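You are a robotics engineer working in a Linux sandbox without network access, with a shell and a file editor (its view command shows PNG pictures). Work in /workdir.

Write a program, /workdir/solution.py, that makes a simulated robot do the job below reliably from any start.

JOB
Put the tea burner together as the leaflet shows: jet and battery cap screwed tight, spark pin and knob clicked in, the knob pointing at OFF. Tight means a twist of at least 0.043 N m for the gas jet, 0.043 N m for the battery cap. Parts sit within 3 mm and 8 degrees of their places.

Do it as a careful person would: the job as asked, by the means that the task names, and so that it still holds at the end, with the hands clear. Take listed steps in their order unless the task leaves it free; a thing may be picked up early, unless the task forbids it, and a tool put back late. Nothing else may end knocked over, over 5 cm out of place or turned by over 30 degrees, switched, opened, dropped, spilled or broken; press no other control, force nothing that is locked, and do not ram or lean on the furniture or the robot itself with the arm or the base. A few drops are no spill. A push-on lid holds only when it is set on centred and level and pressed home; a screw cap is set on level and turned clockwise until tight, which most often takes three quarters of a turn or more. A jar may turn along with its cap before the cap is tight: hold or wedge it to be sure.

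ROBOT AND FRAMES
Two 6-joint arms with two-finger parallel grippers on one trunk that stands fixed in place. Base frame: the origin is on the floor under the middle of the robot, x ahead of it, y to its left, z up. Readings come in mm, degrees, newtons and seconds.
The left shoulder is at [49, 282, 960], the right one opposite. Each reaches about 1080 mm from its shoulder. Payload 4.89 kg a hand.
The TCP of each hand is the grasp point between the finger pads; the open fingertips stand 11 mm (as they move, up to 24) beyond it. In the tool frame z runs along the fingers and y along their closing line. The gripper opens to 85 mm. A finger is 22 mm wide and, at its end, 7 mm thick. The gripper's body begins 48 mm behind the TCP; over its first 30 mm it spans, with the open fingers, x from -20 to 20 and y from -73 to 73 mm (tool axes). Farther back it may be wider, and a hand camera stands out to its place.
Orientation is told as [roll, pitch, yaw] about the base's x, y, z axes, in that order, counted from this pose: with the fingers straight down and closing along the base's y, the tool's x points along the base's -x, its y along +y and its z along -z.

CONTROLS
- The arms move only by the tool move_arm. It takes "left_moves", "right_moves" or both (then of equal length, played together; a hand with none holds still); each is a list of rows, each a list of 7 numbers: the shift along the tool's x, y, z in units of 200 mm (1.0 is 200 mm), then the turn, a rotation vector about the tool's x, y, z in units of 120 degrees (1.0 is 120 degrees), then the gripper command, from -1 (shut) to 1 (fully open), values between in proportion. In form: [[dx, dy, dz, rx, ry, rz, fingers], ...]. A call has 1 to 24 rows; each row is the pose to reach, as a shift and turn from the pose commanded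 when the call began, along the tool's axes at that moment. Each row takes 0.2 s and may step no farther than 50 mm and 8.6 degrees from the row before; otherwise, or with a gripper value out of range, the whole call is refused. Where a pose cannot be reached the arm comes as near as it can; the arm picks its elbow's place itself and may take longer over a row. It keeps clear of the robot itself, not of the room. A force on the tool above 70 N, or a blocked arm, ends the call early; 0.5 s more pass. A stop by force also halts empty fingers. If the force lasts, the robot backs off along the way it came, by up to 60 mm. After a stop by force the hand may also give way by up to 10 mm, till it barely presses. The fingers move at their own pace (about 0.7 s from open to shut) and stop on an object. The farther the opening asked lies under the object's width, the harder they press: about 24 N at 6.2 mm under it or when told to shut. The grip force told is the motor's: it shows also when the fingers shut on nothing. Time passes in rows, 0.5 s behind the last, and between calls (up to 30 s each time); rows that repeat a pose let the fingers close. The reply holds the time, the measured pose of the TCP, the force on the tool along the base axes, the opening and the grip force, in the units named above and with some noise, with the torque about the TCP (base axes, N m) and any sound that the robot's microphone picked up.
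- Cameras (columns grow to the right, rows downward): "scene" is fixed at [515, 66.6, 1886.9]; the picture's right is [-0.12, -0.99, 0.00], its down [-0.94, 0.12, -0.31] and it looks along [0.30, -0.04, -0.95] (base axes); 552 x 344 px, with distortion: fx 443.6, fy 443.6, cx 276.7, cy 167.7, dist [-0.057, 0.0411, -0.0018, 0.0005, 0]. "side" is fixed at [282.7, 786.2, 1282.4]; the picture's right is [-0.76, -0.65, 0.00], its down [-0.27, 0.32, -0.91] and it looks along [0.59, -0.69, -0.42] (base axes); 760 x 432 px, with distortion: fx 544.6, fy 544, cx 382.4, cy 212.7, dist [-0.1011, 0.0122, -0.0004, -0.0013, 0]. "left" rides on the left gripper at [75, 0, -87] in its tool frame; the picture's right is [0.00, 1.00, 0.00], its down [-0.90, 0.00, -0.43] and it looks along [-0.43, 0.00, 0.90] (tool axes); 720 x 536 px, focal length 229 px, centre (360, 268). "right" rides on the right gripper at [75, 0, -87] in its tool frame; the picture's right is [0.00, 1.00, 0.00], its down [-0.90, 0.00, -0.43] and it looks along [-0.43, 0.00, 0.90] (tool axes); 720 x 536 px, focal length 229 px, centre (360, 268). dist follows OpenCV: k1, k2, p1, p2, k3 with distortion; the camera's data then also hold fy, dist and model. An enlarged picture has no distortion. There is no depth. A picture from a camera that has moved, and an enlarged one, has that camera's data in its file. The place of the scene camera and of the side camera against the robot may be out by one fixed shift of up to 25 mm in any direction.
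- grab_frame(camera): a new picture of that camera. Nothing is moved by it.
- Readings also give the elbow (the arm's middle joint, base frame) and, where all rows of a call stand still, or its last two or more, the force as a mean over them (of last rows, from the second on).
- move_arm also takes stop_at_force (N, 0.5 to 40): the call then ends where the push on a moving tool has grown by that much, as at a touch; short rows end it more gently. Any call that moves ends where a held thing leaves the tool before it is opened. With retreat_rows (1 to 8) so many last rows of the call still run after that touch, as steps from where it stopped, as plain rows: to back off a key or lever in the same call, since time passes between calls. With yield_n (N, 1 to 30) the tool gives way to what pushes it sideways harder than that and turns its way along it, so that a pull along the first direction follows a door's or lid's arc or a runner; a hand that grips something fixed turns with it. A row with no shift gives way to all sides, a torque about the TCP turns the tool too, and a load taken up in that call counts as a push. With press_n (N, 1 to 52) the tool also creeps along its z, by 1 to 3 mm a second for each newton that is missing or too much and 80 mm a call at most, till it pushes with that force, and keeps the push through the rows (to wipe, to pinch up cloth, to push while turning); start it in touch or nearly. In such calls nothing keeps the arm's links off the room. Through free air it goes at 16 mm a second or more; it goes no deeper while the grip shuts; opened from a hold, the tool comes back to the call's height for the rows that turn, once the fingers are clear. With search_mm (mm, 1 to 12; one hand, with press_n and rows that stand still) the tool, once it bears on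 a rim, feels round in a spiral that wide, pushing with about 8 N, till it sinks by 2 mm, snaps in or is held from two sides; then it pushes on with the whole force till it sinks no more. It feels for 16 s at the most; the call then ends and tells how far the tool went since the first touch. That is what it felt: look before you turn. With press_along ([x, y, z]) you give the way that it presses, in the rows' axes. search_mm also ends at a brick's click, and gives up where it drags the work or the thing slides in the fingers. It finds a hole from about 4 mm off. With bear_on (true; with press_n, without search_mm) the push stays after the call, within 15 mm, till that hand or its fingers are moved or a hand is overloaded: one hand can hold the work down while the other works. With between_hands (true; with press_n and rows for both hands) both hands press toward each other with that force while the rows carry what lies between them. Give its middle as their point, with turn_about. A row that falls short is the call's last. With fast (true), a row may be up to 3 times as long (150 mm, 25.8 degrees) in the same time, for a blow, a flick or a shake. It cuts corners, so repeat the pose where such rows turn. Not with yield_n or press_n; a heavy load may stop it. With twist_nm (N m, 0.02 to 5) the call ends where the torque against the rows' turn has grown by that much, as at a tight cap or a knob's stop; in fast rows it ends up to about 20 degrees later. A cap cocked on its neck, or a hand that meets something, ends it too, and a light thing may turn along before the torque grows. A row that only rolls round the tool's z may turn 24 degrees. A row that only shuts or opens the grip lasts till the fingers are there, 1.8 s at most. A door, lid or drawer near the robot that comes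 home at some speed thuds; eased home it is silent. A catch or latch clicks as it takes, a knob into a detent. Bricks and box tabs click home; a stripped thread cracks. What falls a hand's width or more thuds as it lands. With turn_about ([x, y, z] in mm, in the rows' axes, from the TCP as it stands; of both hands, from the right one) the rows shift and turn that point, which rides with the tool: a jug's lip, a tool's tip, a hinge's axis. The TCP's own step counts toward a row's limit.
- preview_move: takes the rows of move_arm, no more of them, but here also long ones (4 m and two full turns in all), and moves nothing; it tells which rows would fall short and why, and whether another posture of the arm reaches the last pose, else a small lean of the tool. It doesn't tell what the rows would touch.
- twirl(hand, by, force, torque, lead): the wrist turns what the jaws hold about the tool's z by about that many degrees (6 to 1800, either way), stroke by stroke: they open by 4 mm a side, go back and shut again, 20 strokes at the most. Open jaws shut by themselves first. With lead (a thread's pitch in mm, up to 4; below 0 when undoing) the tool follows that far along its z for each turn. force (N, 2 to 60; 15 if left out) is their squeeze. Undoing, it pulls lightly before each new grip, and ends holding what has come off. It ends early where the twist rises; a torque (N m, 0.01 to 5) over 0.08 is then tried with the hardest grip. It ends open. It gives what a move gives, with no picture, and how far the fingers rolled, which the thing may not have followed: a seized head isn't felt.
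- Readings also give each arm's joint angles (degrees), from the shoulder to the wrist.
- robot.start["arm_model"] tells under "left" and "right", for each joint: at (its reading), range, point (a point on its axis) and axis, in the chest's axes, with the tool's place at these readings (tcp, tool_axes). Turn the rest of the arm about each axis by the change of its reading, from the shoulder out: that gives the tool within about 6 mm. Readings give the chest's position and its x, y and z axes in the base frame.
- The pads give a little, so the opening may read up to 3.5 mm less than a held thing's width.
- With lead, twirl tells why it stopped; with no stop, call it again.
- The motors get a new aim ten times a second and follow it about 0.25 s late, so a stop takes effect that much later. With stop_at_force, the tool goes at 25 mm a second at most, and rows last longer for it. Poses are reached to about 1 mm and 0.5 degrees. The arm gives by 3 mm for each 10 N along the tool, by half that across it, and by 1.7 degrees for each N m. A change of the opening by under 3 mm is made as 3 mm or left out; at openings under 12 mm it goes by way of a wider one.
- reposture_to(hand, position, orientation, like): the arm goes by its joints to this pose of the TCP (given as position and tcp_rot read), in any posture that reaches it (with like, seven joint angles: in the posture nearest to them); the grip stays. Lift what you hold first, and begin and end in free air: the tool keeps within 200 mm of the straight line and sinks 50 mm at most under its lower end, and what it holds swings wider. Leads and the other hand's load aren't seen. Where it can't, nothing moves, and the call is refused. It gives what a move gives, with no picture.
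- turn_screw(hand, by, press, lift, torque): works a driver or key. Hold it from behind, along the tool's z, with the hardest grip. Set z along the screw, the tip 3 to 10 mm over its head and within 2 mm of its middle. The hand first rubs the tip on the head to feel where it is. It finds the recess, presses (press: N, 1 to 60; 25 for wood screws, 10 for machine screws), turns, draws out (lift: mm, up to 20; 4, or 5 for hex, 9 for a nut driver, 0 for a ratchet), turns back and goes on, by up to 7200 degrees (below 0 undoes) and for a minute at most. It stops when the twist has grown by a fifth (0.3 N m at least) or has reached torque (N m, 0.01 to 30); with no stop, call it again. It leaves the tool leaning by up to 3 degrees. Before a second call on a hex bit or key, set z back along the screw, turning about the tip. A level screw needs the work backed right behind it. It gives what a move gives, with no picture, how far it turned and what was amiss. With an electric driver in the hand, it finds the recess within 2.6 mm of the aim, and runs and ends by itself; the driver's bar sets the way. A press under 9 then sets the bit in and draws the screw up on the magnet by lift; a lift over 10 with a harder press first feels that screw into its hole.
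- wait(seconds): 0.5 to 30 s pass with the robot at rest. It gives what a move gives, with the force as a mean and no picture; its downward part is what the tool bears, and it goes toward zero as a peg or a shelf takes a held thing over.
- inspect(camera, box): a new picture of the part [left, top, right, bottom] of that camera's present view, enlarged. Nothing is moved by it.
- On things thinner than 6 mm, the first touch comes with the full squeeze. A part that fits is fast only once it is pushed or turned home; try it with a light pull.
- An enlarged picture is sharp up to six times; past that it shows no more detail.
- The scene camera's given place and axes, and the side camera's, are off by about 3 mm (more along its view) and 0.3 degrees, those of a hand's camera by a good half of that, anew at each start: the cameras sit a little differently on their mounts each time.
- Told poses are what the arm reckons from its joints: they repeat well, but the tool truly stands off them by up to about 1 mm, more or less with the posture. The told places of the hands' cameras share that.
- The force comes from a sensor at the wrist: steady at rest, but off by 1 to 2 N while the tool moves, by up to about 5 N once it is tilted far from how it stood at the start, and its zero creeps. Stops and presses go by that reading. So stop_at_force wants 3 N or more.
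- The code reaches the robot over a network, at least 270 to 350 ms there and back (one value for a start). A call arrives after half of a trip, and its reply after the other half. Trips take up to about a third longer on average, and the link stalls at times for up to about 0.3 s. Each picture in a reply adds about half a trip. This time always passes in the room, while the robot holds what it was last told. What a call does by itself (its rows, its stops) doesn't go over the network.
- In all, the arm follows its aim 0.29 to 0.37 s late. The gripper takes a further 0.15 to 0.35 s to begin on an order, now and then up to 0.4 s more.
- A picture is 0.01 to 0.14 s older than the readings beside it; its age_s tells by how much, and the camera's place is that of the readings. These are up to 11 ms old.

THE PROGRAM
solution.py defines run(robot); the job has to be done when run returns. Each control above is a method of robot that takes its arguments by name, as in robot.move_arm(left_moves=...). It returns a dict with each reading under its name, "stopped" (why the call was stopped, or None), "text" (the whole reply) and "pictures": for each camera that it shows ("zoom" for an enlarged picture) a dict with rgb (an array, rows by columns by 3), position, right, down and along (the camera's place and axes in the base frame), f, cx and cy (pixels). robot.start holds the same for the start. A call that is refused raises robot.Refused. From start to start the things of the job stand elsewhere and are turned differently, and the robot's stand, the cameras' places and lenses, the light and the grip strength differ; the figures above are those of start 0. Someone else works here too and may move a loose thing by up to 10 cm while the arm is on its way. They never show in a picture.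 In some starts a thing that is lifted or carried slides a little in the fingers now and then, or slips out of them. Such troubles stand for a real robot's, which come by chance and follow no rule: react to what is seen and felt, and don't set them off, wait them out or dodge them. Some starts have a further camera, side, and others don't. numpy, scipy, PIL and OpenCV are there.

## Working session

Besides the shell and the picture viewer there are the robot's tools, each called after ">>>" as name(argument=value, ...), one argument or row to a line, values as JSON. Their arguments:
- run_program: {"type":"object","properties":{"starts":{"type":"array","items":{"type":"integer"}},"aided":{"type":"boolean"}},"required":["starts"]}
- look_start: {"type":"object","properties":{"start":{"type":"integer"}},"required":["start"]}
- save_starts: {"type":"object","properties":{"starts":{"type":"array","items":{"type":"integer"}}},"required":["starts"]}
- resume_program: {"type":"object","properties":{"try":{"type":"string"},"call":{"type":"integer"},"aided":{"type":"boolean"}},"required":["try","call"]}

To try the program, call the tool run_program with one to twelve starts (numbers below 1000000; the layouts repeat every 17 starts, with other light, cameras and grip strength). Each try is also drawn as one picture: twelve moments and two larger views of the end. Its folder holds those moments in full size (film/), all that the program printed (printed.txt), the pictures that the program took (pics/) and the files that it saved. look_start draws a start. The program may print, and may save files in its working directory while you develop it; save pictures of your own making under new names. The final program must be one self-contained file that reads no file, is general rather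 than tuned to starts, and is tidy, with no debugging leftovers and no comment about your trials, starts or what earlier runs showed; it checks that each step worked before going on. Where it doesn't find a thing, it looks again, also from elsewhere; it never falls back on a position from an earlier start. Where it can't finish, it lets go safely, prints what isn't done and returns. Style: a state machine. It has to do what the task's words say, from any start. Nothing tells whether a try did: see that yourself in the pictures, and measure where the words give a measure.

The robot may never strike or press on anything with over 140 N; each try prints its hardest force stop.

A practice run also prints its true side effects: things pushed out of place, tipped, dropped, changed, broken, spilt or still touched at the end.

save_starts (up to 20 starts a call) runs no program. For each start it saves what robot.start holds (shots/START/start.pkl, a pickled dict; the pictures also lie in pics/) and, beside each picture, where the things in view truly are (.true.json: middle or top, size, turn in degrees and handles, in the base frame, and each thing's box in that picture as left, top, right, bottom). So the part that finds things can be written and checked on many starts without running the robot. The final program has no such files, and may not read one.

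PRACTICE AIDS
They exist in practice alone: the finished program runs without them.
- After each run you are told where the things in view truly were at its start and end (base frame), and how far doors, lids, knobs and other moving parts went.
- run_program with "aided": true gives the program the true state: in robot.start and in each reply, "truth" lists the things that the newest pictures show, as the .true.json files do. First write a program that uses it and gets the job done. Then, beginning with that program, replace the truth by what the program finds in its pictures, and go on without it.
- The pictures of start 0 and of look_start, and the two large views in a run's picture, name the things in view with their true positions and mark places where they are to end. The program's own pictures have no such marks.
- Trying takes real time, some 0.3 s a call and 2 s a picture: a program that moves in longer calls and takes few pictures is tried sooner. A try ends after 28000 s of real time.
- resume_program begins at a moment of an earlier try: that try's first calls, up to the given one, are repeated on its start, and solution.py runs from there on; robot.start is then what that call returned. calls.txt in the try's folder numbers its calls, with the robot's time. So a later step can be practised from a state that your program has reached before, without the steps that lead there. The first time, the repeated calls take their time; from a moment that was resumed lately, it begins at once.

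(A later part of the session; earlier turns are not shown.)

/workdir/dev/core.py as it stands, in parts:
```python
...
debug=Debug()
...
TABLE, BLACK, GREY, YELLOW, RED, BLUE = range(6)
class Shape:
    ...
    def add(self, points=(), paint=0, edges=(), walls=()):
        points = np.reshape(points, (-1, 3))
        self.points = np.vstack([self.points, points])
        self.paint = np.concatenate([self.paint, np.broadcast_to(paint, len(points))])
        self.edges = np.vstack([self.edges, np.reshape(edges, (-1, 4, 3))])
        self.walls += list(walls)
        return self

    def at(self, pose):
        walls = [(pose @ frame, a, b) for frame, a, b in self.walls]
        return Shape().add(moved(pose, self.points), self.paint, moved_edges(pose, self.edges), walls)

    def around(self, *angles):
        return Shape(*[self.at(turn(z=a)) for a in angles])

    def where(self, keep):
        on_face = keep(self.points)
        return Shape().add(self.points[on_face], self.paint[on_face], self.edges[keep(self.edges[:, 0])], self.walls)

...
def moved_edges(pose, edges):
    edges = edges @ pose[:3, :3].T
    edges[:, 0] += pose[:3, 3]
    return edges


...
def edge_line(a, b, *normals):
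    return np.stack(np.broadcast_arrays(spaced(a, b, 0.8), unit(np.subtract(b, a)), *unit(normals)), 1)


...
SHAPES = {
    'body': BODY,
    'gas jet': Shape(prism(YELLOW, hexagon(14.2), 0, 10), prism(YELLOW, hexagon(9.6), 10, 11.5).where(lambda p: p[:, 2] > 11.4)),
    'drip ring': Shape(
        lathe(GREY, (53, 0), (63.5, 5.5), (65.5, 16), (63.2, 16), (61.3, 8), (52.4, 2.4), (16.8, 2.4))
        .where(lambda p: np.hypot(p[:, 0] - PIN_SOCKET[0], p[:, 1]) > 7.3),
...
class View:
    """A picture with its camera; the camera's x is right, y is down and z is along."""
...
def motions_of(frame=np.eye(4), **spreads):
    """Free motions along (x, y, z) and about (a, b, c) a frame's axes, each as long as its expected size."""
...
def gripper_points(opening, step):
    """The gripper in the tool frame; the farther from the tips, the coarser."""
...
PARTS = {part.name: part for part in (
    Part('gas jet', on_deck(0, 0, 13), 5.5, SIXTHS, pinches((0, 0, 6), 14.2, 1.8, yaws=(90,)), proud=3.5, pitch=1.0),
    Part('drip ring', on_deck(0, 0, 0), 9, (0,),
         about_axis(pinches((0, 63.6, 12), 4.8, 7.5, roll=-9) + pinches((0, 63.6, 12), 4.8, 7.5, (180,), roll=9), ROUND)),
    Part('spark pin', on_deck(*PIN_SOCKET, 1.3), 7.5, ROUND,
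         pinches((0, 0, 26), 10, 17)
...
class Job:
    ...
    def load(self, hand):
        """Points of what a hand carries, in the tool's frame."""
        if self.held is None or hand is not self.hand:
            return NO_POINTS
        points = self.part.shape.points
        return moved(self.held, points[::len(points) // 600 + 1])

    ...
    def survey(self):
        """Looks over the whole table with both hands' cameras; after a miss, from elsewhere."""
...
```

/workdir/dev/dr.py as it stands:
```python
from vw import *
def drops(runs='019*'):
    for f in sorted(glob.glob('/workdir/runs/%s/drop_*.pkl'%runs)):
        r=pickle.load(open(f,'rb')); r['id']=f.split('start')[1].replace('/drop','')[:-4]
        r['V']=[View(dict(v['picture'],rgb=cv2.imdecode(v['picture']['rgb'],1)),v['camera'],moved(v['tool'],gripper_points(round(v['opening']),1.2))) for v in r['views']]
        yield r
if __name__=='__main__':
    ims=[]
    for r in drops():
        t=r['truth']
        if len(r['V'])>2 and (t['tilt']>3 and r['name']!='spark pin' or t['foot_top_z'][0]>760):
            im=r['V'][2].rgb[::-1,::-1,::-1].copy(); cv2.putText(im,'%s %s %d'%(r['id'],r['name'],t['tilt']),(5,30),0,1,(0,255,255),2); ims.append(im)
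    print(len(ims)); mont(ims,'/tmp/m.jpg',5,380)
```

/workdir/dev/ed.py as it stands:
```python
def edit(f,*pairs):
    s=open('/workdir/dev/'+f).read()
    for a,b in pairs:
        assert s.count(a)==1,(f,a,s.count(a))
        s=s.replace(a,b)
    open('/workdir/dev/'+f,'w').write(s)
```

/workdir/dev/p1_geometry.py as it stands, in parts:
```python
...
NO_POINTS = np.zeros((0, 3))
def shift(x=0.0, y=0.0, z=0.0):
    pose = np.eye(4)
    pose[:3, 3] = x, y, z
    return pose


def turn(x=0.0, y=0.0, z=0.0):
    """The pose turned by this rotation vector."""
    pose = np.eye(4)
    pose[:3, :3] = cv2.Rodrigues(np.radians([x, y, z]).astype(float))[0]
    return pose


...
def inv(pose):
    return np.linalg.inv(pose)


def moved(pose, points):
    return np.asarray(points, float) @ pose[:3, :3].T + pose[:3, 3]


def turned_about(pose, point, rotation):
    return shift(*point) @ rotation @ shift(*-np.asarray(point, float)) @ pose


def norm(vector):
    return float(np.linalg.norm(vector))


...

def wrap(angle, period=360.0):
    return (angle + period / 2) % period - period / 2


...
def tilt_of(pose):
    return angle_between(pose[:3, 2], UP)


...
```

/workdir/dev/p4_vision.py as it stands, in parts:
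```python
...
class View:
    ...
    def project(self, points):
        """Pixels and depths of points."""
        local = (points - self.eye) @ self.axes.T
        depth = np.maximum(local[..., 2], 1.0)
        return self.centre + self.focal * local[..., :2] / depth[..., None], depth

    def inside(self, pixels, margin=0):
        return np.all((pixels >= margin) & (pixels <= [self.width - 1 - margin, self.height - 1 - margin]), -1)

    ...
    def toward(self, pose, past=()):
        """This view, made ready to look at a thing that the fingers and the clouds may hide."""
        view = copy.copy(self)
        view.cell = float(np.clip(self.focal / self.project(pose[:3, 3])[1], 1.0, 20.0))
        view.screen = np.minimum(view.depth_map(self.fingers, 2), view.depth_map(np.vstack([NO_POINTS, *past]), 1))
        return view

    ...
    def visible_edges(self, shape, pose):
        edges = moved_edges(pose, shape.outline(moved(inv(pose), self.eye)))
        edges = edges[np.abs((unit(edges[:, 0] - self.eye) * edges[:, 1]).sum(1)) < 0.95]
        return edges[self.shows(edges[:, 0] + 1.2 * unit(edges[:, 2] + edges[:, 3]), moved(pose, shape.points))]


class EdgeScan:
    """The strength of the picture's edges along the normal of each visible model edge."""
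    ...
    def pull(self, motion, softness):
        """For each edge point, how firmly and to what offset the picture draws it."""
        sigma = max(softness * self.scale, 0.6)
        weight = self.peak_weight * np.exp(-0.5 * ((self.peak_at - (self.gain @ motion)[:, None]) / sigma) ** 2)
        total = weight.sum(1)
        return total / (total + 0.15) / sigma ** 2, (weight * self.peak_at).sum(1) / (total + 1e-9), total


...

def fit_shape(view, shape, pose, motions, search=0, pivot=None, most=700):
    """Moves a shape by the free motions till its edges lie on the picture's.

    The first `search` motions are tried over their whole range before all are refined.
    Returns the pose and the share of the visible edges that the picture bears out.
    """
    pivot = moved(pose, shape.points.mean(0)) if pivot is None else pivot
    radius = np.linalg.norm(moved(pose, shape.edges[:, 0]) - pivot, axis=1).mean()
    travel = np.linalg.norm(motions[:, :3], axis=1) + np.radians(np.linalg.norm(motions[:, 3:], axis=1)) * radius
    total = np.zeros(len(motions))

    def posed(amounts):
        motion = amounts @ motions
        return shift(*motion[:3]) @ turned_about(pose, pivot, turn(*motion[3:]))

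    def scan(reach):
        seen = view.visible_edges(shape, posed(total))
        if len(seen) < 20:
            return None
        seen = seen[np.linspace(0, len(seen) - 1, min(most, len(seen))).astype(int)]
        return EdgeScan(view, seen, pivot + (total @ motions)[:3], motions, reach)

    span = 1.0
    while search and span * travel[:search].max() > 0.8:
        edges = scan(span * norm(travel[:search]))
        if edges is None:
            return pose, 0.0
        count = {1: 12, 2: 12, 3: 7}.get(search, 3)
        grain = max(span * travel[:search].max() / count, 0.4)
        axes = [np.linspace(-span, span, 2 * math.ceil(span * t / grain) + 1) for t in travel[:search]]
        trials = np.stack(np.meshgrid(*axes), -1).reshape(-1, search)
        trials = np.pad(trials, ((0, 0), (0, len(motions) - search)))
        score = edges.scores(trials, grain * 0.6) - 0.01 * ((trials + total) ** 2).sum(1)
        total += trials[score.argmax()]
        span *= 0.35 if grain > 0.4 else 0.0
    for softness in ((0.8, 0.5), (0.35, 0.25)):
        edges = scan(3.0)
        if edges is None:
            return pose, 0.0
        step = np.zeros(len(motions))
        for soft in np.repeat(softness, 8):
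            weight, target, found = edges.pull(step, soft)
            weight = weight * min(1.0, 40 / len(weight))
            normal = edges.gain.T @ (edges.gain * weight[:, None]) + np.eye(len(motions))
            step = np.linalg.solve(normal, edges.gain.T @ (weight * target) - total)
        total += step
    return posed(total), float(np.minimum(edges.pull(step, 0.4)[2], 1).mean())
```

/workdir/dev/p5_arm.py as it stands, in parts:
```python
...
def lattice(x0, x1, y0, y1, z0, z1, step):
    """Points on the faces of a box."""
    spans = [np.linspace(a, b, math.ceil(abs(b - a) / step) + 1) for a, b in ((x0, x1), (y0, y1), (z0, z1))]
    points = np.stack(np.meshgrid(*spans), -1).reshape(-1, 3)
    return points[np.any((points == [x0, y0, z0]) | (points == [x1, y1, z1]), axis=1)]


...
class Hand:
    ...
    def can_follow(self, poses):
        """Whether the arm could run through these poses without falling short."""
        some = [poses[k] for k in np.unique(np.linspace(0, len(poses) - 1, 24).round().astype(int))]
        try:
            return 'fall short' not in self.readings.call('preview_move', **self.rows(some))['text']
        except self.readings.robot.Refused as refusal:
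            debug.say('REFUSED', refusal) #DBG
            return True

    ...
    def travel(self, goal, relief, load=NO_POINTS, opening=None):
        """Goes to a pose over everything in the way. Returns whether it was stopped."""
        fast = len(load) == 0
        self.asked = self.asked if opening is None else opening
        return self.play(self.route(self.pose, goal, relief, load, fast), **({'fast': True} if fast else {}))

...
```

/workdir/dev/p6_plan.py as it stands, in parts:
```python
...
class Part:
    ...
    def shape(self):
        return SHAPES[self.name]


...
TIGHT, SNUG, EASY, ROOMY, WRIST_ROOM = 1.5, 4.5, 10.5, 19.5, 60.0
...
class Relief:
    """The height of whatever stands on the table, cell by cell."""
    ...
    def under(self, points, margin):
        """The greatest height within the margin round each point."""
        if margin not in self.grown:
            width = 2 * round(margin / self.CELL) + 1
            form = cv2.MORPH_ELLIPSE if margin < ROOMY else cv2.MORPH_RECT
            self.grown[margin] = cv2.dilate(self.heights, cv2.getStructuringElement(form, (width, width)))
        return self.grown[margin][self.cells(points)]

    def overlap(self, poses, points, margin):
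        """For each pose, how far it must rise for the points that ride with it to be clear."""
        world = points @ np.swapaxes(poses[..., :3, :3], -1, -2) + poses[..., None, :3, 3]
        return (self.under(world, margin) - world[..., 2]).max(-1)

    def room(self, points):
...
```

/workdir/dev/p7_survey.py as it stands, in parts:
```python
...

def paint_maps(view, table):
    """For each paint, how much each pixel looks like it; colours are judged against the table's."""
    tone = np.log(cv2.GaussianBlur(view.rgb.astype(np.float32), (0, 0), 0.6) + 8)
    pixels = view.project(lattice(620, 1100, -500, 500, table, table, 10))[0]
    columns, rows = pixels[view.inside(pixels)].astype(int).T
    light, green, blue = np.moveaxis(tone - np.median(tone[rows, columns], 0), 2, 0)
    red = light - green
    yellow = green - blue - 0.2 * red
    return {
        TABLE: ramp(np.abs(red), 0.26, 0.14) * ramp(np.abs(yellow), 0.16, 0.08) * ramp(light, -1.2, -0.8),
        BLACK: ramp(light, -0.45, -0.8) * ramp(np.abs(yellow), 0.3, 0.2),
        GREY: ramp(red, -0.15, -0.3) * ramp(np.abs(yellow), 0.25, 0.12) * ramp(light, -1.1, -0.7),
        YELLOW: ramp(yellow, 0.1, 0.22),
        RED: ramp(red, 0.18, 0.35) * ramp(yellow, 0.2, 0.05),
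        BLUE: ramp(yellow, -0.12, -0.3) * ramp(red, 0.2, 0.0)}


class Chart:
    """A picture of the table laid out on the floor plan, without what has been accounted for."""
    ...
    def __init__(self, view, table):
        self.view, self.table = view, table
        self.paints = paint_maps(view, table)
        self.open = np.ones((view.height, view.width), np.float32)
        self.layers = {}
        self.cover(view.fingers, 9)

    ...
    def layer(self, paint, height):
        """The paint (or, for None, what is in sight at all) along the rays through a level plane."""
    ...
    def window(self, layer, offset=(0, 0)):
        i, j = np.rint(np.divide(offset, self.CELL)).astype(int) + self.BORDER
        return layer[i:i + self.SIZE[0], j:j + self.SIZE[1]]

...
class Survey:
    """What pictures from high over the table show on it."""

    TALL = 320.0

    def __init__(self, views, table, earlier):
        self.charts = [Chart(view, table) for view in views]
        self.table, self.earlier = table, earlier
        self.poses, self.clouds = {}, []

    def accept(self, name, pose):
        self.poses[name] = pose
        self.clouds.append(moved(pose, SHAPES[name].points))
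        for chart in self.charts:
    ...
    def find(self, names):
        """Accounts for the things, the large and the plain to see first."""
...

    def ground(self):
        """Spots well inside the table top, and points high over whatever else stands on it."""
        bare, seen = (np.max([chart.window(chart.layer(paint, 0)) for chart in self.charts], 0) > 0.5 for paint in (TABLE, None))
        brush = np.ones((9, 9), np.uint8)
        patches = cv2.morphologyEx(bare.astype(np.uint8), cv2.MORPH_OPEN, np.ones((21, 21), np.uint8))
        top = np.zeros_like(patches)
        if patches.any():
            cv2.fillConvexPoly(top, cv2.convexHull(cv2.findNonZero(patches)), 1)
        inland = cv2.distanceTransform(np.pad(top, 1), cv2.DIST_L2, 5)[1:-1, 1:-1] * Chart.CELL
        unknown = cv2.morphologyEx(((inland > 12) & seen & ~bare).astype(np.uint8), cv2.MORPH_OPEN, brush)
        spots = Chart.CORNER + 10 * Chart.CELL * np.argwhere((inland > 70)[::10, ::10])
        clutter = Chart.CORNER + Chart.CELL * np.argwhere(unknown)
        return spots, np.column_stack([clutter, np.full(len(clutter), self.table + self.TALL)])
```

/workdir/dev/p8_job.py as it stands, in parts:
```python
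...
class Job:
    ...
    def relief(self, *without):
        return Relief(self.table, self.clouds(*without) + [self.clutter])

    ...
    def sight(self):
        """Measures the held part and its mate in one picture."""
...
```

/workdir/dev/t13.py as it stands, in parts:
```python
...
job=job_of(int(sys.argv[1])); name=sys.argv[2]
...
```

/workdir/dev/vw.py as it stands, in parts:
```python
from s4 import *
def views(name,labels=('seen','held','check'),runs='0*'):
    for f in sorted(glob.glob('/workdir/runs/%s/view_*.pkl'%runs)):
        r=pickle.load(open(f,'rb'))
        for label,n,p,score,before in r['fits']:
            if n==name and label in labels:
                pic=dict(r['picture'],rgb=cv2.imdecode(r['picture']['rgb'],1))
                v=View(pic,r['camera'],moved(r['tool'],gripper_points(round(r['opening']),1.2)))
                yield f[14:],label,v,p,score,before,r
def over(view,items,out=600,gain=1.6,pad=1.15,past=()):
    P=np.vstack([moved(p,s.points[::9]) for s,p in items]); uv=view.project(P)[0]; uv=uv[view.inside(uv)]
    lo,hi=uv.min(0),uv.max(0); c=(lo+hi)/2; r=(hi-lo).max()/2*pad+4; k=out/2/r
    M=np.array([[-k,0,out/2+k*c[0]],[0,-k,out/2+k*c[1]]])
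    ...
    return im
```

View /tmp/m.jpg

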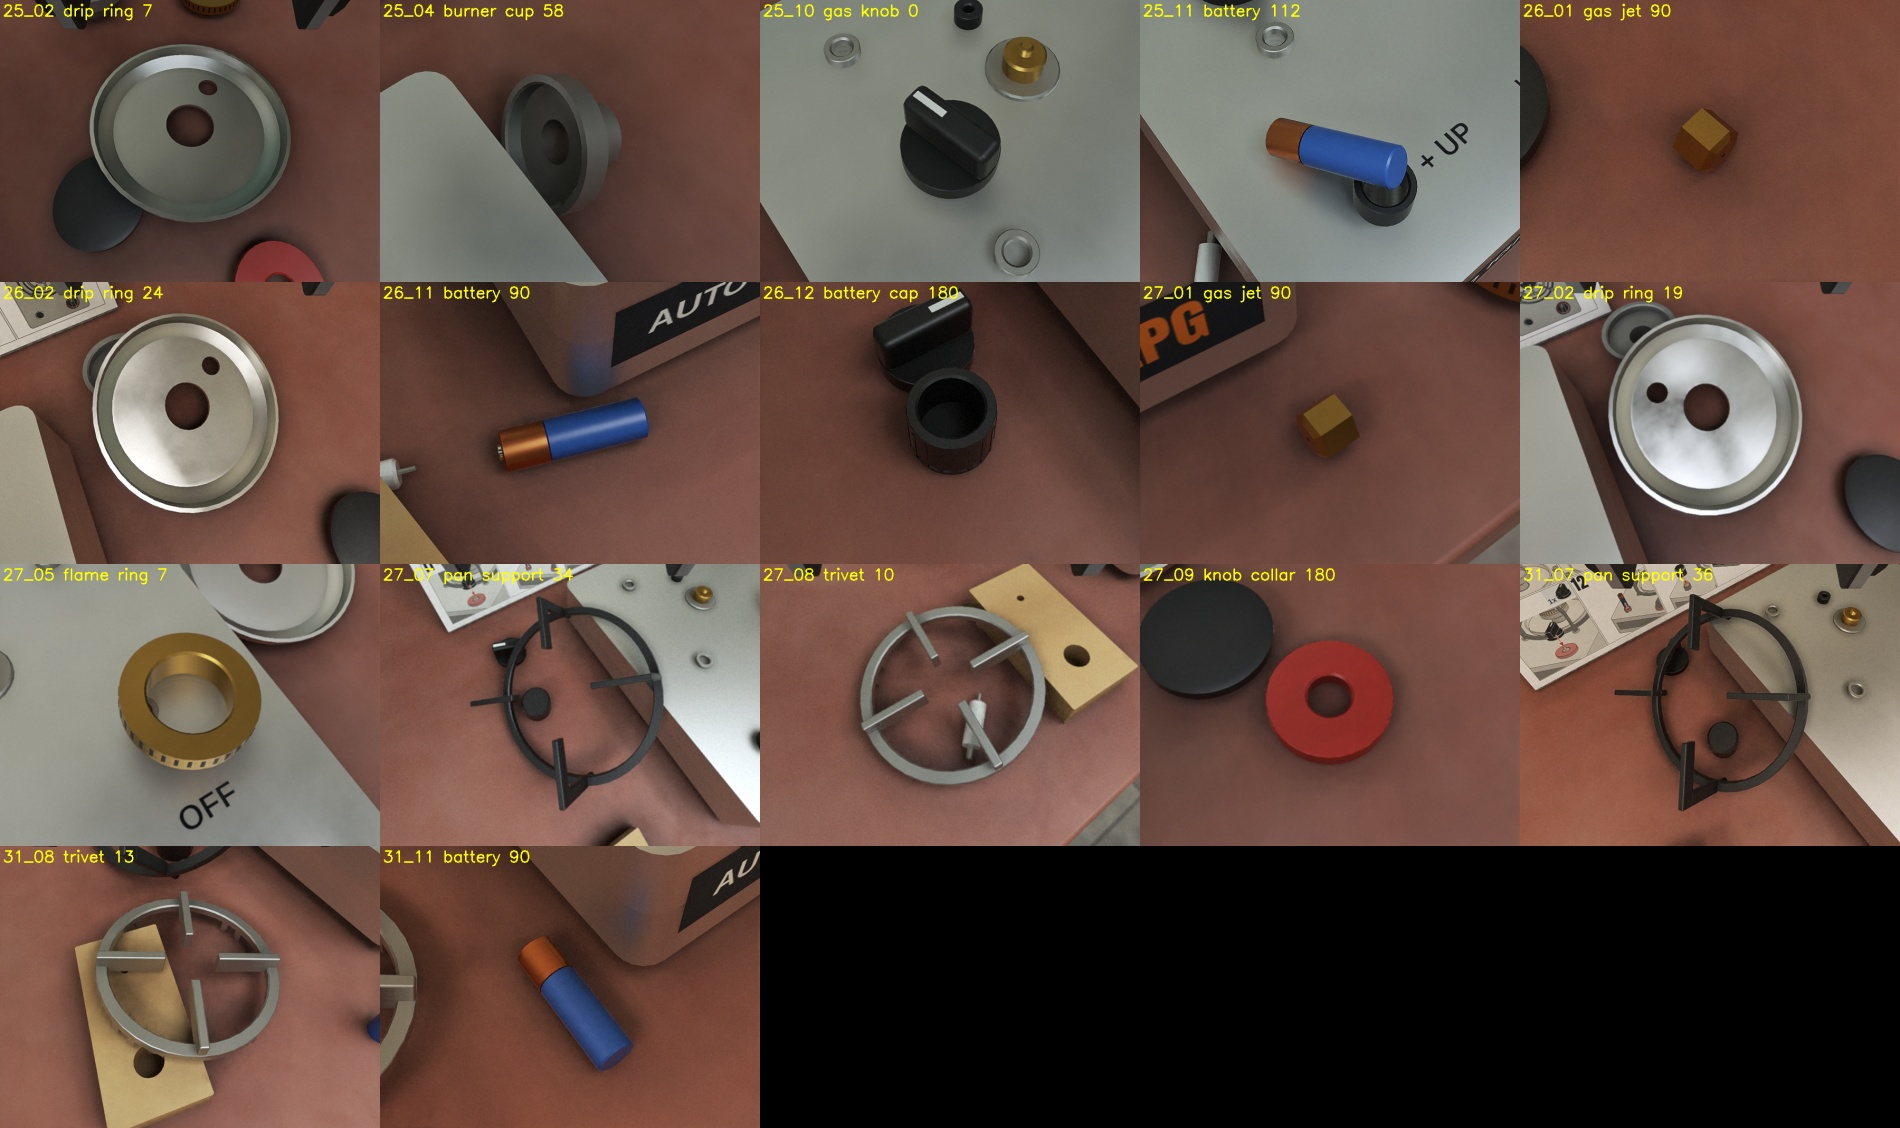

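```bash
cd /workdir/dev && cp -r p*.py old/ 2>/dev/null; python - <<'E'
from ed import edit
# fit_shape over several views
edit('p4_vision.py',
('''def fit_shape(view, shape, pose, motions, search=0, pivot=None, most=700):
    """Moves a shape by the free motions till its edges lie on the picture's.
''','''def fit_shape(views, shape, pose, motions, search=0, pivot=None, most=700):
    """Moves a shape by the free motions till its edges lie on the pictures'.
'''),
("Returns the pose and the share of the visible edges that the picture bears out.","Returns the pose and the share of the visible edges that the pictures bear out."),
('''        seen = view.visible_edges(shape, posed(total))
        if len(seen) < 20:
            return None
        seen = seen[np.linspace(0, len(seen) - 1, min(most, len(seen))).astype(int)]
        return EdgeScan(view, seen, pivot + (total @ motions)[:3], motions, reach)
''','''        seen = [(view, view.visible_edges(shape, posed(total))) for view in views]
        return [EdgeScan(view, some(edges, most), pivot + (total @ motions)[:3], motions, reach)
                for view, edges in seen if len(edges) >= 20]
'''),
('''        edges = scan(span * norm(travel[:search]))
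        if edges is None:
''','''        scans = scan(span * norm(travel[:search]))
        if not scans:
'''),
("score = edges.scores(trials, grain * 0.6) - 0.01","score = np.mean([edges.scores(trials, grain * 0.6) for edges in scans], 0) - 0.01"),
('''        edges = scan(3.0)
        if edges is None:
            return pose, 0.0
        step = np.zeros(len(motions))
        for soft in np.repeat(softness, 8):
            weight, target, found = edges.pull(step, soft)
            weight = weight * min(1.0, 40 / len(weight))
            normal = edges.gain.T @ (edges.gain * weight[:, None]) + np.eye(len(motions))
            step = np.linalg.solve(normal, edges.gain.T @ (weight * target) - total)
        total += step
    return posed(total), float(np.minimum(edges.pull(step, 0.4)[2], 1).mean())
''','''        scans = scan(3.0)
        if not scans:
            return pose, 0.0
        step, gain = np.zeros(len(motions)), np.vstack([edges.gain for edges in scans])
        for soft in np.repeat(softness, 8):
            weight, target, _ = np.hstack([edges.pull(step, soft) for edges in scans])
            weight *= min(1.0, 40 * len(scans) / len(weight))
            step = np.linalg.solve(gain.T @ (gain * weight[:, None]) + np.eye(len(motions)), gain.T @ (weight * target) - total)
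        total += step
    return posed(total), float(np.minimum(np.hstack([edges.pull(step, 0.4)[2] for edges in scans]), 1).mean())
'''))
edit('p1_geometry.py',('''def wrap(''','''def some(items, count):
    """At most so many of the items, evenly spread."""
    return np.asarray(items)[np.linspace(0, len(items) - 1, min(count, len(items))).round().astype(int)]


def wrap('''))
import re
for f in ('p5_arm.py','p7_survey.py','p8_job.py'):
    s=open(f).read(); s=re.sub(r'fit_shape\((\w+),',r'fit_shape([\1],',s); open(f,'w').write(s)
edit('p5_arm.py',('''        some = [poses[k] for k in np.unique(np.linspace(0, len(poses) - 1, 24).round().astype(int))]
''',''),("**self.rows(some))","**self.rows(some(poses, 24)))"))
edit('p7_survey.py',('''def paint_maps(view, table):
    """For each paint, how much each pixel looks like it; colours are judged against the table's."""
    tone = np.log(cv2.GaussianBlur(view.rgb.astype(np.float32), (0, 0), 0.6) + 8)
    pixels = view.project(lattice(620, 1100, -500, 500, table, table, 10))[0]
    columns, rows = pixels[view.inside(pixels)].astype(int).T
    light, green, blue = np.moveaxis(tone - np.median(tone[rows, columns], 0), 2, 0)
''','''def table_colour(view, table):
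    """The colour of the table in a picture from high over it."""
    pixels = view.project(lattice(620, 1100, -500, 500, table, table, 10))[0]
    columns, rows = pixels[view.inside(pixels)].astype(int).T
    return np.median(view.rgb[rows, columns], 0).astype(np.float32)


def paint_maps(view, colour):
    """For each paint, how much each pixel looks like it; colours are judged against the table's."""
    light, green, blue = np.moveaxis(np.log((cv2.GaussianBlur(view.rgb.astype(np.float32), (0, 0), 0.6) + 8) / (colour + 8)), 2, 0)
'''),("        self.paints = paint_maps(view, table)\n","        self.colour = table_colour(view, table)\n        self.paints = paint_maps(view, self.colour)\n"))
E
mv p8_job.py p9_job.py
cat > p8_hunt.py <<'E'
# ---------------------------------------------------------------- finding a part that may lie any way

class Clues:
    """The paints and edges in a picture that the known things do not account for."""

    BINS = 8

    def __init__(self, view, colour, known, near):
        clouds = [moved(pose, SHAPES[name].points) for name, pose in known.items()]
        self.view = view = view.toward(shift(*near), clouds)
        self.scale = view.focal / view.project(near)[1]
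        paints = paint_maps(view, colour)
        self.paints = np.array([paints[paint] for paint in sorted(paints)])
        for cloud, name in zip(clouds, known):
            for paint in set(SHAPES[name].paint):
                self.paints[paint] *= 1 - 0.7 * self.marked(cloud[SHAPES[name].paint == paint], 1.5)
        slopes = np.array([cv2.Sobel(view.tone, cv2.CV_32F, *order) for order in ((1, 0), (0, 1))])
        dx, dy = np.take_along_axis(slopes, np.hypot(*slopes).argmax(2)[None, ..., None], 3)[..., 0]
        edges = cv2.Canny((dx * 1000).astype(np.int16), (dy * 1000).astype(np.int16), 110, 220, L2gradient=True) > 0
        outlines = [view.visible_edges(SHAPES[name], pose)[:, 0] for name, pose in known.items()]
        edges &= self.marked(np.vstack([NO_POINTS, *outlines]), 1.5) + self.marked(view.fingers, 0.5) == 0
        across = np.degrees(np.arctan2(dy, dx))
        self.gaps = [cv2.distanceTransform(np.uint8(~edges | (np.abs(wrap(across - a, 180)) > 24)), cv2.DIST_L2, 3) / self.scale
                     for a in np.arange(self.BINS) * 180 / self.BINS + 90]
        self.nearness = None

    def marked(self, points, margin):
        """The pixels within the margin round these points."""
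        pixels, depth = self.view.project(points)
        columns, rows = np.rint(pixels[self.view.inside(pixels) & (depth > 1)]).astype(int).T
        mask = np.zeros((self.view.height, self.view.width), np.uint8)
        mask[rows, columns] = 1
        return cv2.dilate(mask, np.ones((2 * math.ceil(margin * self.scale) + 1,) * 2, np.uint8))

    def soften(self, tolerance):
        """Sets how near an edge must lie; edges count for less where they are dense."""
        near = [np.exp(-0.5 * (gap / tolerance) ** 2) for gap in self.gaps]
        width = int(12 * tolerance * self.scale)
        self.nearness = np.array([layer - cv2.blur(layer, (width, width)) for layer in near])

    def sample(self, points):
        """The rows and columns of points, and whether each is in sight."""
        view = self.view
        pixels, depth = view.project(points)
        seen = view.inside(pixels)
        columns, rows = np.moveaxis((pixels + 0.5).astype(int) * seen[..., None], -1, 0)
        return rows, columns, seen & (depth < view.screen[(rows / view.cell).astype(int), (columns / view.cell).astype(int)] + 8)

    def weigh(self, poses, points, paint, edges):
        """For each pose, the sums of the paint that is found, the paint in sight, and the same for edges."""
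        rows, columns, seen = self.sample(riding(poses, points))
        painted = (self.paints[paint, rows, columns] * seen).sum(1), seen.sum(1) / len(points)
        eyes = riding(inv(poses), self.view.eye[None]).astype(np.float32)[:, 0]
        first, second = (eyes @ edges[:, k].T > (edges[:, 0] * edges[:, k]).sum(1) for k in (2, 3))
        weight = (first ^ second) + (first & second) * np.float32(0.5) * ((edges[:, 2] * edges[:, 3]).sum(1) < 0.8)
        places = riding(poses, edges[:, 0])
        dx, dy = np.moveaxis(self.view.project(riding(poses, edges[:, 0] + edges[:, 1]))[0] - self.view.project(places)[0], -1, 0)
        rows, columns, seen = self.sample(places)
        near = self.nearness[np.rint(np.arctan2(dy, dx) * self.BINS / np.pi).astype(int) % self.BINS, rows, columns]
        share = seen * weight / (weight.sum(1, keepdims=True) + 1e-6)
        return np.array([painted[0] / len(points), painted[1], (near * share).sum(1), share.sum(1)])


def riding(poses, points):
    """The points as each of the poses carries them."""
    return points @ np.swapaxes(poses[..., :3, :3], -1, -2) + poses[..., None, :3, 3]


def faceted(shape):
    """A shape's edges, with its round walls broken into facets."""
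    edges = [shape.edges]
    for frame, (r0, z0), (r1, z1) in shape.walls:
        normals = [moved(turn(z=a), [z1 - z0, 0, r0 - r1]) for a in (-15, 15)]
        line = edge_line([r0, 0, z0], [r1, 0, z1], *normals)
        edges += [moved_edges(frame @ turn(z=a), line) for a in range(0, 360, 30)]
    return np.vstack(edges)


def hunt(clues, shape, relief, around, spread, tries=60000, count=4):
    """The likeliest poses of a shape that lies near a place: many are tried, and the best are shaken into place."""
    dice = np.random.default_rng(len(shape.points))
    middle = shape.points.mean(0)
    chosen = dice.choice(len(shape.points), 60)
    points, paint = shape.points[chosen] - middle, shape.paint[chosen]
    edges = moved_edges(shift(*-middle), dice.permutation(faceted(shape))[:160])
    radius = np.linalg.norm(points, axis=1).mean()

    def scores(poses):
        painted, seen, edged, outlined = sum(clue.weigh(poses, points, paint, edges) for clue in clues)
        return (0.25 + painted / (seen + 0.3)) * (0.1 + edged / (outlined + 0.3))

    def best(poses, count, apart):
        score = np.concatenate([scores(chunk) for chunk in np.array_split(poses, len(poses) // 3000 + 1)])
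        order = np.argsort(-score)
        kinds = np.rint(np.column_stack([poses[order, :3, 3], 1.5 * radius * poses[order, :3, 2]]) / apart)
        order = order[np.sort(np.unique(kinds, axis=0, return_index=True)[1])[:count]]
        return poses[order], score[order]

    poses = np.tile(np.eye(4), (tries, 1, 1))
    tilts = np.where(dice.random(tries) < 0.5, dice.normal(0, 18, tries), dice.uniform(0, 180, tries))
    angles = np.column_stack([dice.uniform(0, 360, tries), tilts, dice.uniform(0, 360, tries)])
    poses[:, :3, :3] = Rotation.from_euler('zyz', angles, degrees=True).as_matrix()
    poses[:, :2, 3] = dice.normal(around[:2], spread, (tries, 2))
    poses[:, 2, 3] = relief.overlap(poses, edges[:, 0], 0)
    for tolerance, kept in ((5, 1000), (3.5, 400), (2.5, 200), (1.8, 100), (1.2, 50), (0.8, 30)):
        for clue in clues:
            clue.soften(max(tolerance * min(radius / 20, 1), 1 / clue.scale))
        for _ in range(3):
            poses, score = best(poses, kept, 2 * tolerance + 2)
            shaken = np.repeat(poses, 4000 // kept, 0)
            sizes = tolerance * dice.uniform(0.1, 1.2, (len(shaken), 1))
            turns = Rotation.from_rotvec(dice.normal(0, 1 / radius, (len(shaken), 3)) * sizes)
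            shaken[:, :3, :3] = turns.as_matrix() @ shaken[:, :3, :3]
            shaken[:, :3, 3] += dice.normal(0, 1, (len(shaken), 3)) * sizes
            shaken[:, 2, 3] += relief.gap(shaken, edges[:, 0])
            poses = np.vstack([poses, shaken])
    poses, score = best(poses, count, radius)
    return [(pose @ shift(*-middle), s) for pose, s in zip(poses, score)]
E
python - <<'E'
from ed import edit
edit('p6_plan.py',('''        """The greatest height within the margin round each point."""
        if margin not in self.grown:
            width = 2 * round(margin / self.CELL) + 1
            form = cv2.MORPH_ELLIPSE if margin < ROOMY else cv2.MORPH_RECT
            self.grown[margin] = cv2.dilate(self.heights, cv2.getStructuringElement(form, (width, width)))
''','''        """The greatest height within the margin round each point; for a margin below zero, the least."""
        if margin not in self.grown:
            width = 2 * round(abs(margin) / self.CELL) + 1
            brush = cv2.getStructuringElement(cv2.MORPH_ELLIPSE if margin < ROOMY else cv2.MORPH_RECT, (width, width))
            self.grown[margin] = (cv2.dilate if margin > 0 else cv2.erode)(self.heights, brush)
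'''),
('''        world = points @ np.swapaxes(poses[..., :3, :3], -1, -2) + poses[..., None, :3, 3]
        return (self.under(world, margin) - world[..., 2]).max(-1)
''','''        world = riding(poses, points)
        return (self.under(world, margin) - world[..., 2]).max(-1)

    def gap(self, poses, points):
        """For each pose, how far it must rise or sink for the points to rest on something."""
        return np.clip(0, self.overlap(poses, points, -SNUG), self.overlap(poses, points, SNUG))
'''))
s=open('p8_hunt.py').read()
a=s.index('def riding'); b=s.index('def faceted')
open('p8_hunt.py','w').write(s[:a]+s[b:])
edit('p1_geometry.py',('def turned_about',s[a:b]+'def turned_about'))
E
cat > t18.py <<'E'
from dr import *
sel=sys.argv[1:]
for r in drops():
    if len(r['V'])<4 or (sel and not any(r['id'].startswith(s) or s in r['name'] for s in sel)): continue
    t=r['truth']; name=r['name']; S=SHAPES[name]; at=(r['tool']@r['held'])[:3,3]; known={k:v for k,v in r['poses'].items() if k!=name}
    t0=time.time(); rel=Relief(r['table'],[moved(p,SHAPES[n].points) for n,p in known.items()])
    C=[Clues(v,table_colour(v,r['table']),known,np.array([*at[:2],r['table']+30])) for v in r['V'][:2]]; t1=time.time()
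    R=hunt(C,S,rel,at,90)
    mid=(S.points.min(0)+S.points.max(0))/2
    print(r['id'],'%-12s'%name,'tilt %3d'%t['tilt'],'|',' '.join('%3d/%3d %.2f'%(norm(moved(p,mid)-t['centre']),tilt_of(p),s) for p,s in R),'%.0f+%.0fs'%(t1-t0,time.time()-t1),flush=True)
E
(python t18.py 25 26 > /tmp/a.txt 2>&1 &  python t18.py 27 31 > /tmp/b.txt 2>&1; wait); cat /tmp/a.txt /tmp/b.txt
```

```text
25_01 gas jet      tilt   0 |   0/177 0.40   0/  6 0.40   0/  7 0.39   0/169 0.39 1+21s
25_02 drip ring    tilt   7 |   2/  8 0.39  17/159 0.34  19/158 0.34 364/100 0.33 2+22s
25_03 spark pin    tilt  90 | 263/167 0.52 205/163 0.50 205/ 17 0.47 244/173 0.45 1+19s
25_04 burner cup   tilt  58 | 173/128 0.39 178/128 0.38 162/130 0.36 231/129 0.35 1+20s
25_05 flame ring   tilt   0 |   1/  3 0.48 2+20s
25_07 pan support  tilt   0 |   2/  0 0.34 1+21s
25_08 trivet       tilt   0 | 232/129 0.29 251/ 50 0.28 232/129 0.28 250/ 50 0.25 1+19s
25_09 knob collar  tilt   0 |   2/  5 0.59   2/176 0.54 2+20s
25_10 gas knob     tilt   0 | 196/ 77 0.33   2/  3 0.33 198/ 64 0.32 197/109 0.32 1+22s
25_11 battery      tilt 112 |   2/113 0.43   1/109 0.37   3/122 0.32   2/107 0.21 1+20s
26_01 gas jet      tilt  90 |   1/ 98 0.43   1/ 85 0.41   1/168 0.41   2/103 0.40 1+20s
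26_02 drip ring    tilt  24 | 220/126 0.37 194/100 0.34 263/143 0.34 258/158 0.33 1+20s
26_03 spark pin    tilt  90 | 159/ 16 0.51 153/ 15 0.49 185/ 12 0.48  27/119 0.46 1+21s
26_05 flame ring   tilt   0 |  11/ 14 0.49  15/ 20 0.27  11/  3 0.25 1+20s
26_06 burner cap   tilt   0 |   2/  3 0.47   6/ 24 0.35   5/ 21 0.34   5/ 20 0.32 1+19s
26_07 pan support  tilt   0 |   3/  0 0.40 1+21s
26_08 trivet       tilt   0 |   7/  6 0.35   9/171 0.33  10/  2 0.30  12/167 0.20 1+21s
26_09 knob collar  tilt   0 |   3/175 0.53   3/  7 0.52   3/173 0.52   5/ 12 0.51 2+20s
26_10 gas knob     tilt   0 |  10/100 0.34   7/ 18 0.33   8/ 93 0.32   7/ 20 0.31 1+15s
26_11 battery      tilt  90 |   4/ 80 0.40  24/ 17 0.40   3/ 81 0.40   1/ 89 0.39 1+13s
26_12 battery cap  tilt 180 |   6/143 0.42   4/164 0.37   7/131 0.28   4/159 0.19 1+15s
27_01 gas jet      tilt  90 |   2/ 96 0.48   2/175 0.45   2/ 89 0.44   2/  6 0.43 1+19s
27_02 drip ring    tilt  19 |   4/161 0.42 153/124 0.42   9/155 0.41 196/124 0.41 1+22s
27_03 spark pin    tilt  90 |   1/ 92 0.52 133/167 0.51   2/ 81 0.49   7/129 0.49 1+20s
27_05 flame ring   tilt   7 |   2/ 15 0.43   1/  6 0.34   4/ 22 0.22   2/  9 0.22 1+21s
27_06 burner cap   tilt   0 |   4/ 11 0.51   3/ 11 0.40   8/ 32 0.38   6/ 21 0.35 2+20s
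27_07 pan support  tilt  34 |   0/ 33 0.28 1+20s
27_08 trivet       tilt  10 |   7/  5 0.35 374/124 0.31   2/ 10 0.28 375/124 0.26 1+21s
27_09 knob collar  tilt 180 |   1/177 0.58   1/  1 0.58   8/159 0.54   7/161 0.48 2+19s
31_01 gas jet      tilt   0 |   2/  2 0.49   2/148 0.48   1/151 0.47   2/179 0.47 2+20s
31_02 drip ring    tilt   0 | 263/125 0.35 288/145 0.35 282/125 0.34 291/161 0.34 2+21s
31_03 spark pin    tilt  90 |   1/100 0.50   3/110 0.49   3/108 0.48  15/119 0.47 1+20s
31_04 burner cup   tilt   0 | 265/126 0.39 300/125 0.37 256/125 0.37 286/124 0.36 1+20s
31_05 flame ring   tilt   0 |   6/ 16 0.44   5/ 14 0.43   6/ 19 0.29   7/ 20 0.28 1+19s
31_06 burner cap   tilt   0 |   8/ 24 0.34   9/ 26 0.34   8/ 23 0.32   8/ 21 0.32 1+21s
31_07 pan support  tilt  36 |   1/ 35 0.33   3/ 34 0.21 1+20s
31_08 trivet       tilt  13 | 284/ 53 0.33 276/ 54 0.32 279/ 54 0.31 276/ 53 0.23 1+21s
31_09 knob collar  tilt   0 |   2/  4 0.52   1/177 0.52  13/172 0.38 2+21s
31_11 battery      tilt  90 |   4/ 83 0.36   0/ 92 0.32   5/ 80 0.31   4/ 79 0.23 0+21s
```

```bash
cd /workdir/dev && python - <<'E'
from ed import edit
s=open('p7_survey.py').read()
a=s.index('    def ground(self):')
s=s[:a].rstrip()+'''


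class Ground:
    """The table top as a survey shows it: spots well inside it, and what is neither table nor a thing of the job."""

    TALL = 320.0

    def __init__(self, survey):
        self.table = survey.table
        bare, seen = (np.max([chart.window(chart.layer(paint, 0)) for chart in survey.charts], 0) > 0.5 for paint in (TABLE, None))
        brush = np.ones((9, 9), np.uint8)
        patches = cv2.morphologyEx(np.uint8(bare), cv2.MORPH_OPEN, np.ones((21, 21), np.uint8))
        top = np.zeros_like(patches)
        if patches.any():
            cv2.fillConvexPoly(top, cv2.convexHull(cv2.findNonZero(patches)), 1)
        inland = cv2.distanceTransform(np.pad(top, 1), cv2.DIST_L2, 5)[1:-1, 1:-1] * Chart.CELL
        unknown = cv2.morphologyEx(np.uint8(seen & ~bare), cv2.MORPH_OPEN, brush)
        self.foreign = np.pad(cv2.dilate(unknown | 1 - top, brush), 1, constant_values=1)
        self.spots = Chart.CORNER + 10 * Chart.CELL * np.argwhere((inland > 70)[::10, ::10])
        clutter = Chart.CORNER + Chart.CELL * np.argwhere(unknown & (inland > 12))
        self.clutter = np.column_stack([clutter, np.full(len(clutter), self.table + self.TALL)])

    def foreign_in(self, view):
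        """The pixels of a picture that look at something foreign."""
        pixels = np.stack(np.meshgrid(np.arange(view.width), np.arange(view.height)), -1)
        rays = np.pad((pixels - view.centre) / view.focal, ((0, 0), (0, 0), (0, 1)), constant_values=1) @ view.axes
        places = view.eye[:2] + rays[..., :2] * (self.table - view.eye[2]) / np.minimum(rays[..., 2:], -1e-3)
        cells = np.clip((places - Chart.CORNER) / Chart.CELL + 1.5, 0, np.add(Chart.SIZE, 1)).astype(int)
        return self.foreign[cells[..., 0], cells[..., 1]] > 0
'''
s=s.replace('''    TALL = 320.0

    def __init__(self, views, table, earlier):''','''    def __init__(self, views, table, earlier):''')
open('p7_survey.py','w').write(s)
edit('p8_hunt.py',("def __init__(self, view, colour, known, near):","def __init__(self, view, colour, ground, known, near):"),
('''        for cloud, name in zip(clouds, known):
''','''        foreign = ground.foreign_in(view) & (self.marked(np.vstack(clouds), 3) == 0)
        self.paints *= ~foreign
        for cloud, name in zip(clouds, known):
'''),
("edges &= self.marked(np.vstack([NO_POINTS, *outlines]), 1.5) + self.marked(view.fingers, 0.5) == 0","edges &= foreign + self.marked(np.vstack(outlines), 1.5) + self.marked(view.fingers, 0.5) == 0"))
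E
cat >> dr.py <<'E'
def view_of(v): return View(dict(v['picture'],rgb=cv2.imdecode(v['picture']['rgb'],1)),v['camera'],moved(v['tool'],gripper_points(round(v['opening']),1.2)))
@functools.lru_cache(None)
def ground_of(run):
    f='/tmp/ground_%s.pkl'%run
    if not os.path.exists(f):
        debug.say=lambda *a:None
        S=Survey([view_of(pickle.load(open('/workdir/runs/%s/view_%03d.pkl'%(run,n),'rb'))) for n in (3,4)],740,{}); S.find(['body']); S.find(['block',*PARTS]); pickle.dump(Ground(S),open(f,'wb'))
    return pickle.load(open(f,'rb'))
E
cat > t18.py <<'E'
from dr import *
sel=sys.argv[1:]
for r in drops():
    if len(r['V'])<4 or (sel and not any(r['id'].startswith(s) or s in r['name'] for s in sel)): continue
    t=r['truth']; name=r['name']; S=SHAPES[name]; at=(r['tool']@r['held'])[:3,3]; known={k:v for k,v in r['poses'].items() if k!=name}
    G=ground_of('019_start'+r['id'][:2]); rel=Relief(r['table'],[moved(p,SHAPES[n].points) for n,p in known.items()])
    col=[table_colour(v,r['table']) for v in r['V'][:2]]
    C=[Clues(v,c,G,known,np.array([*at[:2],r['table']+30])) for v,c in zip(r['V'],col)]
    R=hunt(C,S,rel,at,90)
    mid=(S.points.min(0)+S.points.max(0))/2
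    line=' '.join('%3d/%3d %.2f'%(norm(moved(p,mid)-t['centre']),tilt_of(p),s) for p,s in R[:2])
    at=np.array(t['centre'])+np.random.normal(0,4,3); c=col[r['views'][2]['hand']=='right']
    C=[Clues(v,c,G,known,at) for v in r['V'][2:]]
    R=hunt(C,S,rel,at,8,20000,6); out=[]
    for p,s in R:
        V=[c.view.toward(p,[moved(q,SHAPES[n].points) for n,q in known.items()]) for c in C]
        q,e=fit_shape(V,S,p,motions_of(x=2,y=2,z=2,a=5,b=5,c=5),3); out.append((e*s,e,s,q))
    out.sort(key=lambda o:-o[0])
    print(r['id'],'%-12s'%name,'t%3d'%t['tilt'],'|%-26s|'%line,' '.join('%2d/%3d %.2f %.2f,'%(norm(moved(q,mid)-t['centre']),tilt_of(q),e,s) for _,e,s,q in out[:4]),flush=True)
    cv2.imwrite('/tmp/h_%s.jpg'%r['id'],over(r['V'][2],[(S,out[0][3])],380))
E
(python t18.py 25 26 > /tmp/a.txt 2>&1 &  python t18.py 27 31 > /tmp/b.txt 2>&1; wait) & sleep 575; cat /tmp/a.txt /tmp/b.txt
```

```text
25_01 gas jet      t  0 |  1/177 0.40   1/  1 0.39 |  0/  1 0.75 0.58,  2/178 0.75 0.46,  0/  0 0.74 0.30,  0/  0 0.74 0.30,
25_02 drip ring    t  7 |  2/  9 0.39   6/167 0.36 |  0/  6 0.60 0.50,
25_03 spark pin    t 90 |  2/ 90 0.44   2/ 89 0.43 |  2/ 89 0.75 0.35,  1/ 89 0.70 0.36,  1/ 89 0.69 0.35,  2/ 89 0.75 0.32,
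25_04 burner cup   t 58 |  2/ 59 0.29   1/ 57 0.28 |  0/ 58 0.65 0.40,  0/ 58 0.65 0.28,  3/ 69 0.24 0.24,  3/ 70 0.24 0.23,
25_05 flame ring   t  0 |  1/  2 0.47   8/ 20 0.28 |  0/  0 0.78 0.50,
25_07 pan support  t  0 |  3/  1 0.32              |  1/  0 0.58 0.39,  1/  0 0.58 0.07,
25_08 trivet       t  0 |  5/ 10 0.20  12/  5 0.09 |  1/  0 0.58 0.24,  7/  8 0.38 0.12,
25_09 knob collar  t  0 |  3/  8 0.57   3/170 0.55 |  0/179 0.76 0.63,  0/  0 0.76 0.61,
25_10 gas knob     t  0 |195/115 0.33 198/103 0.32 |  0/  0 0.83 0.43,  4/ 37 0.35 0.28, 10/109 0.26 0.30, 14/107 0.27 0.28,
25_11 battery      t112 |  1/111 0.43   2/109 0.37 |  0/113 0.81 0.43,  0/113 0.81 0.39,  0/113 0.81 0.27,  0/112 0.79 0.15,
26_01 gas jet      t 90 |  1/ 72 0.41   1/100 0.41 |  2/ 88 0.69 0.26,  1/ 92 0.67 0.25,  1/ 96 0.67 0.24,  2/102 0.48 0.26,
26_02 drip ring    t 24 |  5/157 0.37   2/160 0.26 |  1/ 24 0.67 0.37,  1/ 24 0.67 0.32, 17/177 0.26 0.34,
26_03 spark pin    t 90 | 10/105 0.46  11/109 0.45 |  0/ 83 0.65 0.32,  1/ 91 0.66 0.30,  1/ 90 0.65 0.28,  1/ 96 0.60 0.30,
27_01 gas jet      t 90 |  2/174 0.48   1/ 95 0.47 |  2/ 91 0.56 0.42,  2/ 91 0.56 0.41,  1/ 93 0.56 0.39,  1/ 93 0.56 0.39,
27_02 drip ring    t 19 | 16/151 0.41   6/162 0.39 |  1/ 18 0.64 0.47,  1/ 18 0.64 0.32,
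27_03 spark pin    t 90 |  1/101 0.52   1/ 90 0.50 |  0/ 89 0.81 0.37,  0/ 89 0.80 0.37,  0/ 92 0.69 0.29,  0/ 92 0.69 0.28,
27_05 flame ring   t  7 |  1/ 13 0.43   1/  3 0.35 |  0/  7 0.81 0.53,  0/  7 0.81 0.52,  0/  7 0.81 0.19,  0/  7 0.81 0.16,
27_06 burner cap   t  0 |  4/ 12 0.47   6/ 24 0.38 |  1/  0 0.82 0.47,  1/  0 0.82 0.35,  4/179 0.49 0.36,  4/179 0.50 0.31,
27_07 pan support  t 34 |  1/ 34 0.29              |  0/ 32 0.46 0.31,
27_08 trivet       t 10 |  7/  4 0.35   5/168 0.33 |  0/  9 0.51 0.23,  1/ 11 0.41 0.20,  3/ 15 0.35 0.15,
27_09 knob collar  t180 |  2/175 0.58   3/  7 0.56 |  1/  0 0.78 0.62,  1/179 0.78 0.60,  1/179 0.78 0.21,  1/  0 0.78 0.20,
31_01 gas jet      t  0 |  2/  1 0.49   2/160 0.48 |  0/  1 0.80 0.40,  1/178 0.79 0.33,  1/158 0.58 0.25,  3/136 0.49 0.27,
31_02 drip ring    t  0 |  7/173 0.35              |  1/  0 0.75 0.36,  3/174 0.35 0.31,
31_03 spark pin    t 90 |  2/ 91 0.50   5/110 0.49 |  0/ 89 0.84 0.49,  0/ 89 0.84 0.48,  0/ 92 0.70 0.40,  0/ 92 0.70 0.34,
31_04 burner cup   t  0 | 14/140 0.35   6/ 21 0.34 |  0/  0 0.73 0.25,  4/ 21 0.33 0.23,  6/ 23 0.31 0.21, 14/142 0.29 0.22,
31_05 flame ring   t  0 |  6/ 16 0.42   6/ 16 0.41 |  0/  0 0.83 0.21,  0/  0 0.83 0.14,  4/175 0.37 0.17,  5/177 0.41 0.13,
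```

```bash
sleep 200; tail -n +14 /tmp/a.txt; tail -n +14 /tmp/b.txt; pgrep -af t18
```

```text
26_05 flame ring   t  0 |  9/ 15 0.48   9/ 20 0.31 |  0/  0 0.82 0.19,  6/  3 0.37 0.19,  7/165 0.34 0.20,  7/ 20 0.29 0.12,
26_06 burner cap   t  0 |  2/  3 0.48  21/ 93 0.35 |  1/ 18 0.56 0.21, 12/ 32 0.22 0.22, 10/ 30 0.22 0.21, 12/ 33 0.21 0.21,
26_07 pan support  t  0 |  3/  1 0.40              |  1/  0 0.55 0.38,
26_08 trivet       t  0 |  7/  3 0.35   6/175 0.33 |  0/  0 0.52 0.25,  0/  0 0.52 0.14,
26_09 knob collar  t  0 |  3/174 0.53   3/173 0.52 |  1/179 0.81 0.27,  0/  0 0.80 0.27,  0/  0 0.79 0.14,  1/169 0.48 0.18,
26_10 gas knob     t  0 |  9/109 0.34   9/108 0.34 | 13/107 0.35 0.26,  7/127 0.35 0.25,  8/ 31 0.30 0.25, 12/100 0.25 0.25,
26_11 battery      t 90 |  2/ 89 0.38   7/ 96 0.38 |  1/ 90 0.72 0.28,  1/ 91 0.71 0.27,  1/ 91 0.71 0.26,  1/ 90 0.71 0.25,
26_12 battery cap  t180 |  6/128 0.41   5/164 0.40 |  2/160 0.46 0.28,  8/116 0.40 0.27,  4/157 0.43 0.20,  3/158 0.44 0.20,
31_06 burner cap   t  0 | 15/ 51 0.35   3/  2 0.32 |  0/  0 0.88 0.20, 15/ 48 0.17 0.19, 25/ 93 0.14 0.19, 20/ 67 0.12 0.20,
31_07 pan support  t 36 |  1/ 35 0.30   2/ 35 0.21 |  0/ 35 0.48 0.29,  2/ 37 0.36 0.07,
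31_08 trivet       t 13 |  4/ 17 0.24   3/ 19 0.22 |  0/ 12 0.53 0.25,  0/ 12 0.53 0.19,  5/ 20 0.32 0.19,
31_09 knob collar  t  0 |  4/174 0.52   2/  4 0.52 |  0/  0 0.76 0.26,  0/179 0.76 0.25, 24/111 0.20 0.20, 24/111 0.20 0.19,
31_11 battery      t 90 |  4/ 84 0.36   2/ 93 0.34 |  0/ 90 0.70 0.23,  0/ 91 0.71 0.19,  0/ 90 0.69 0.19,  5/ 70 0.41 0.21,
```

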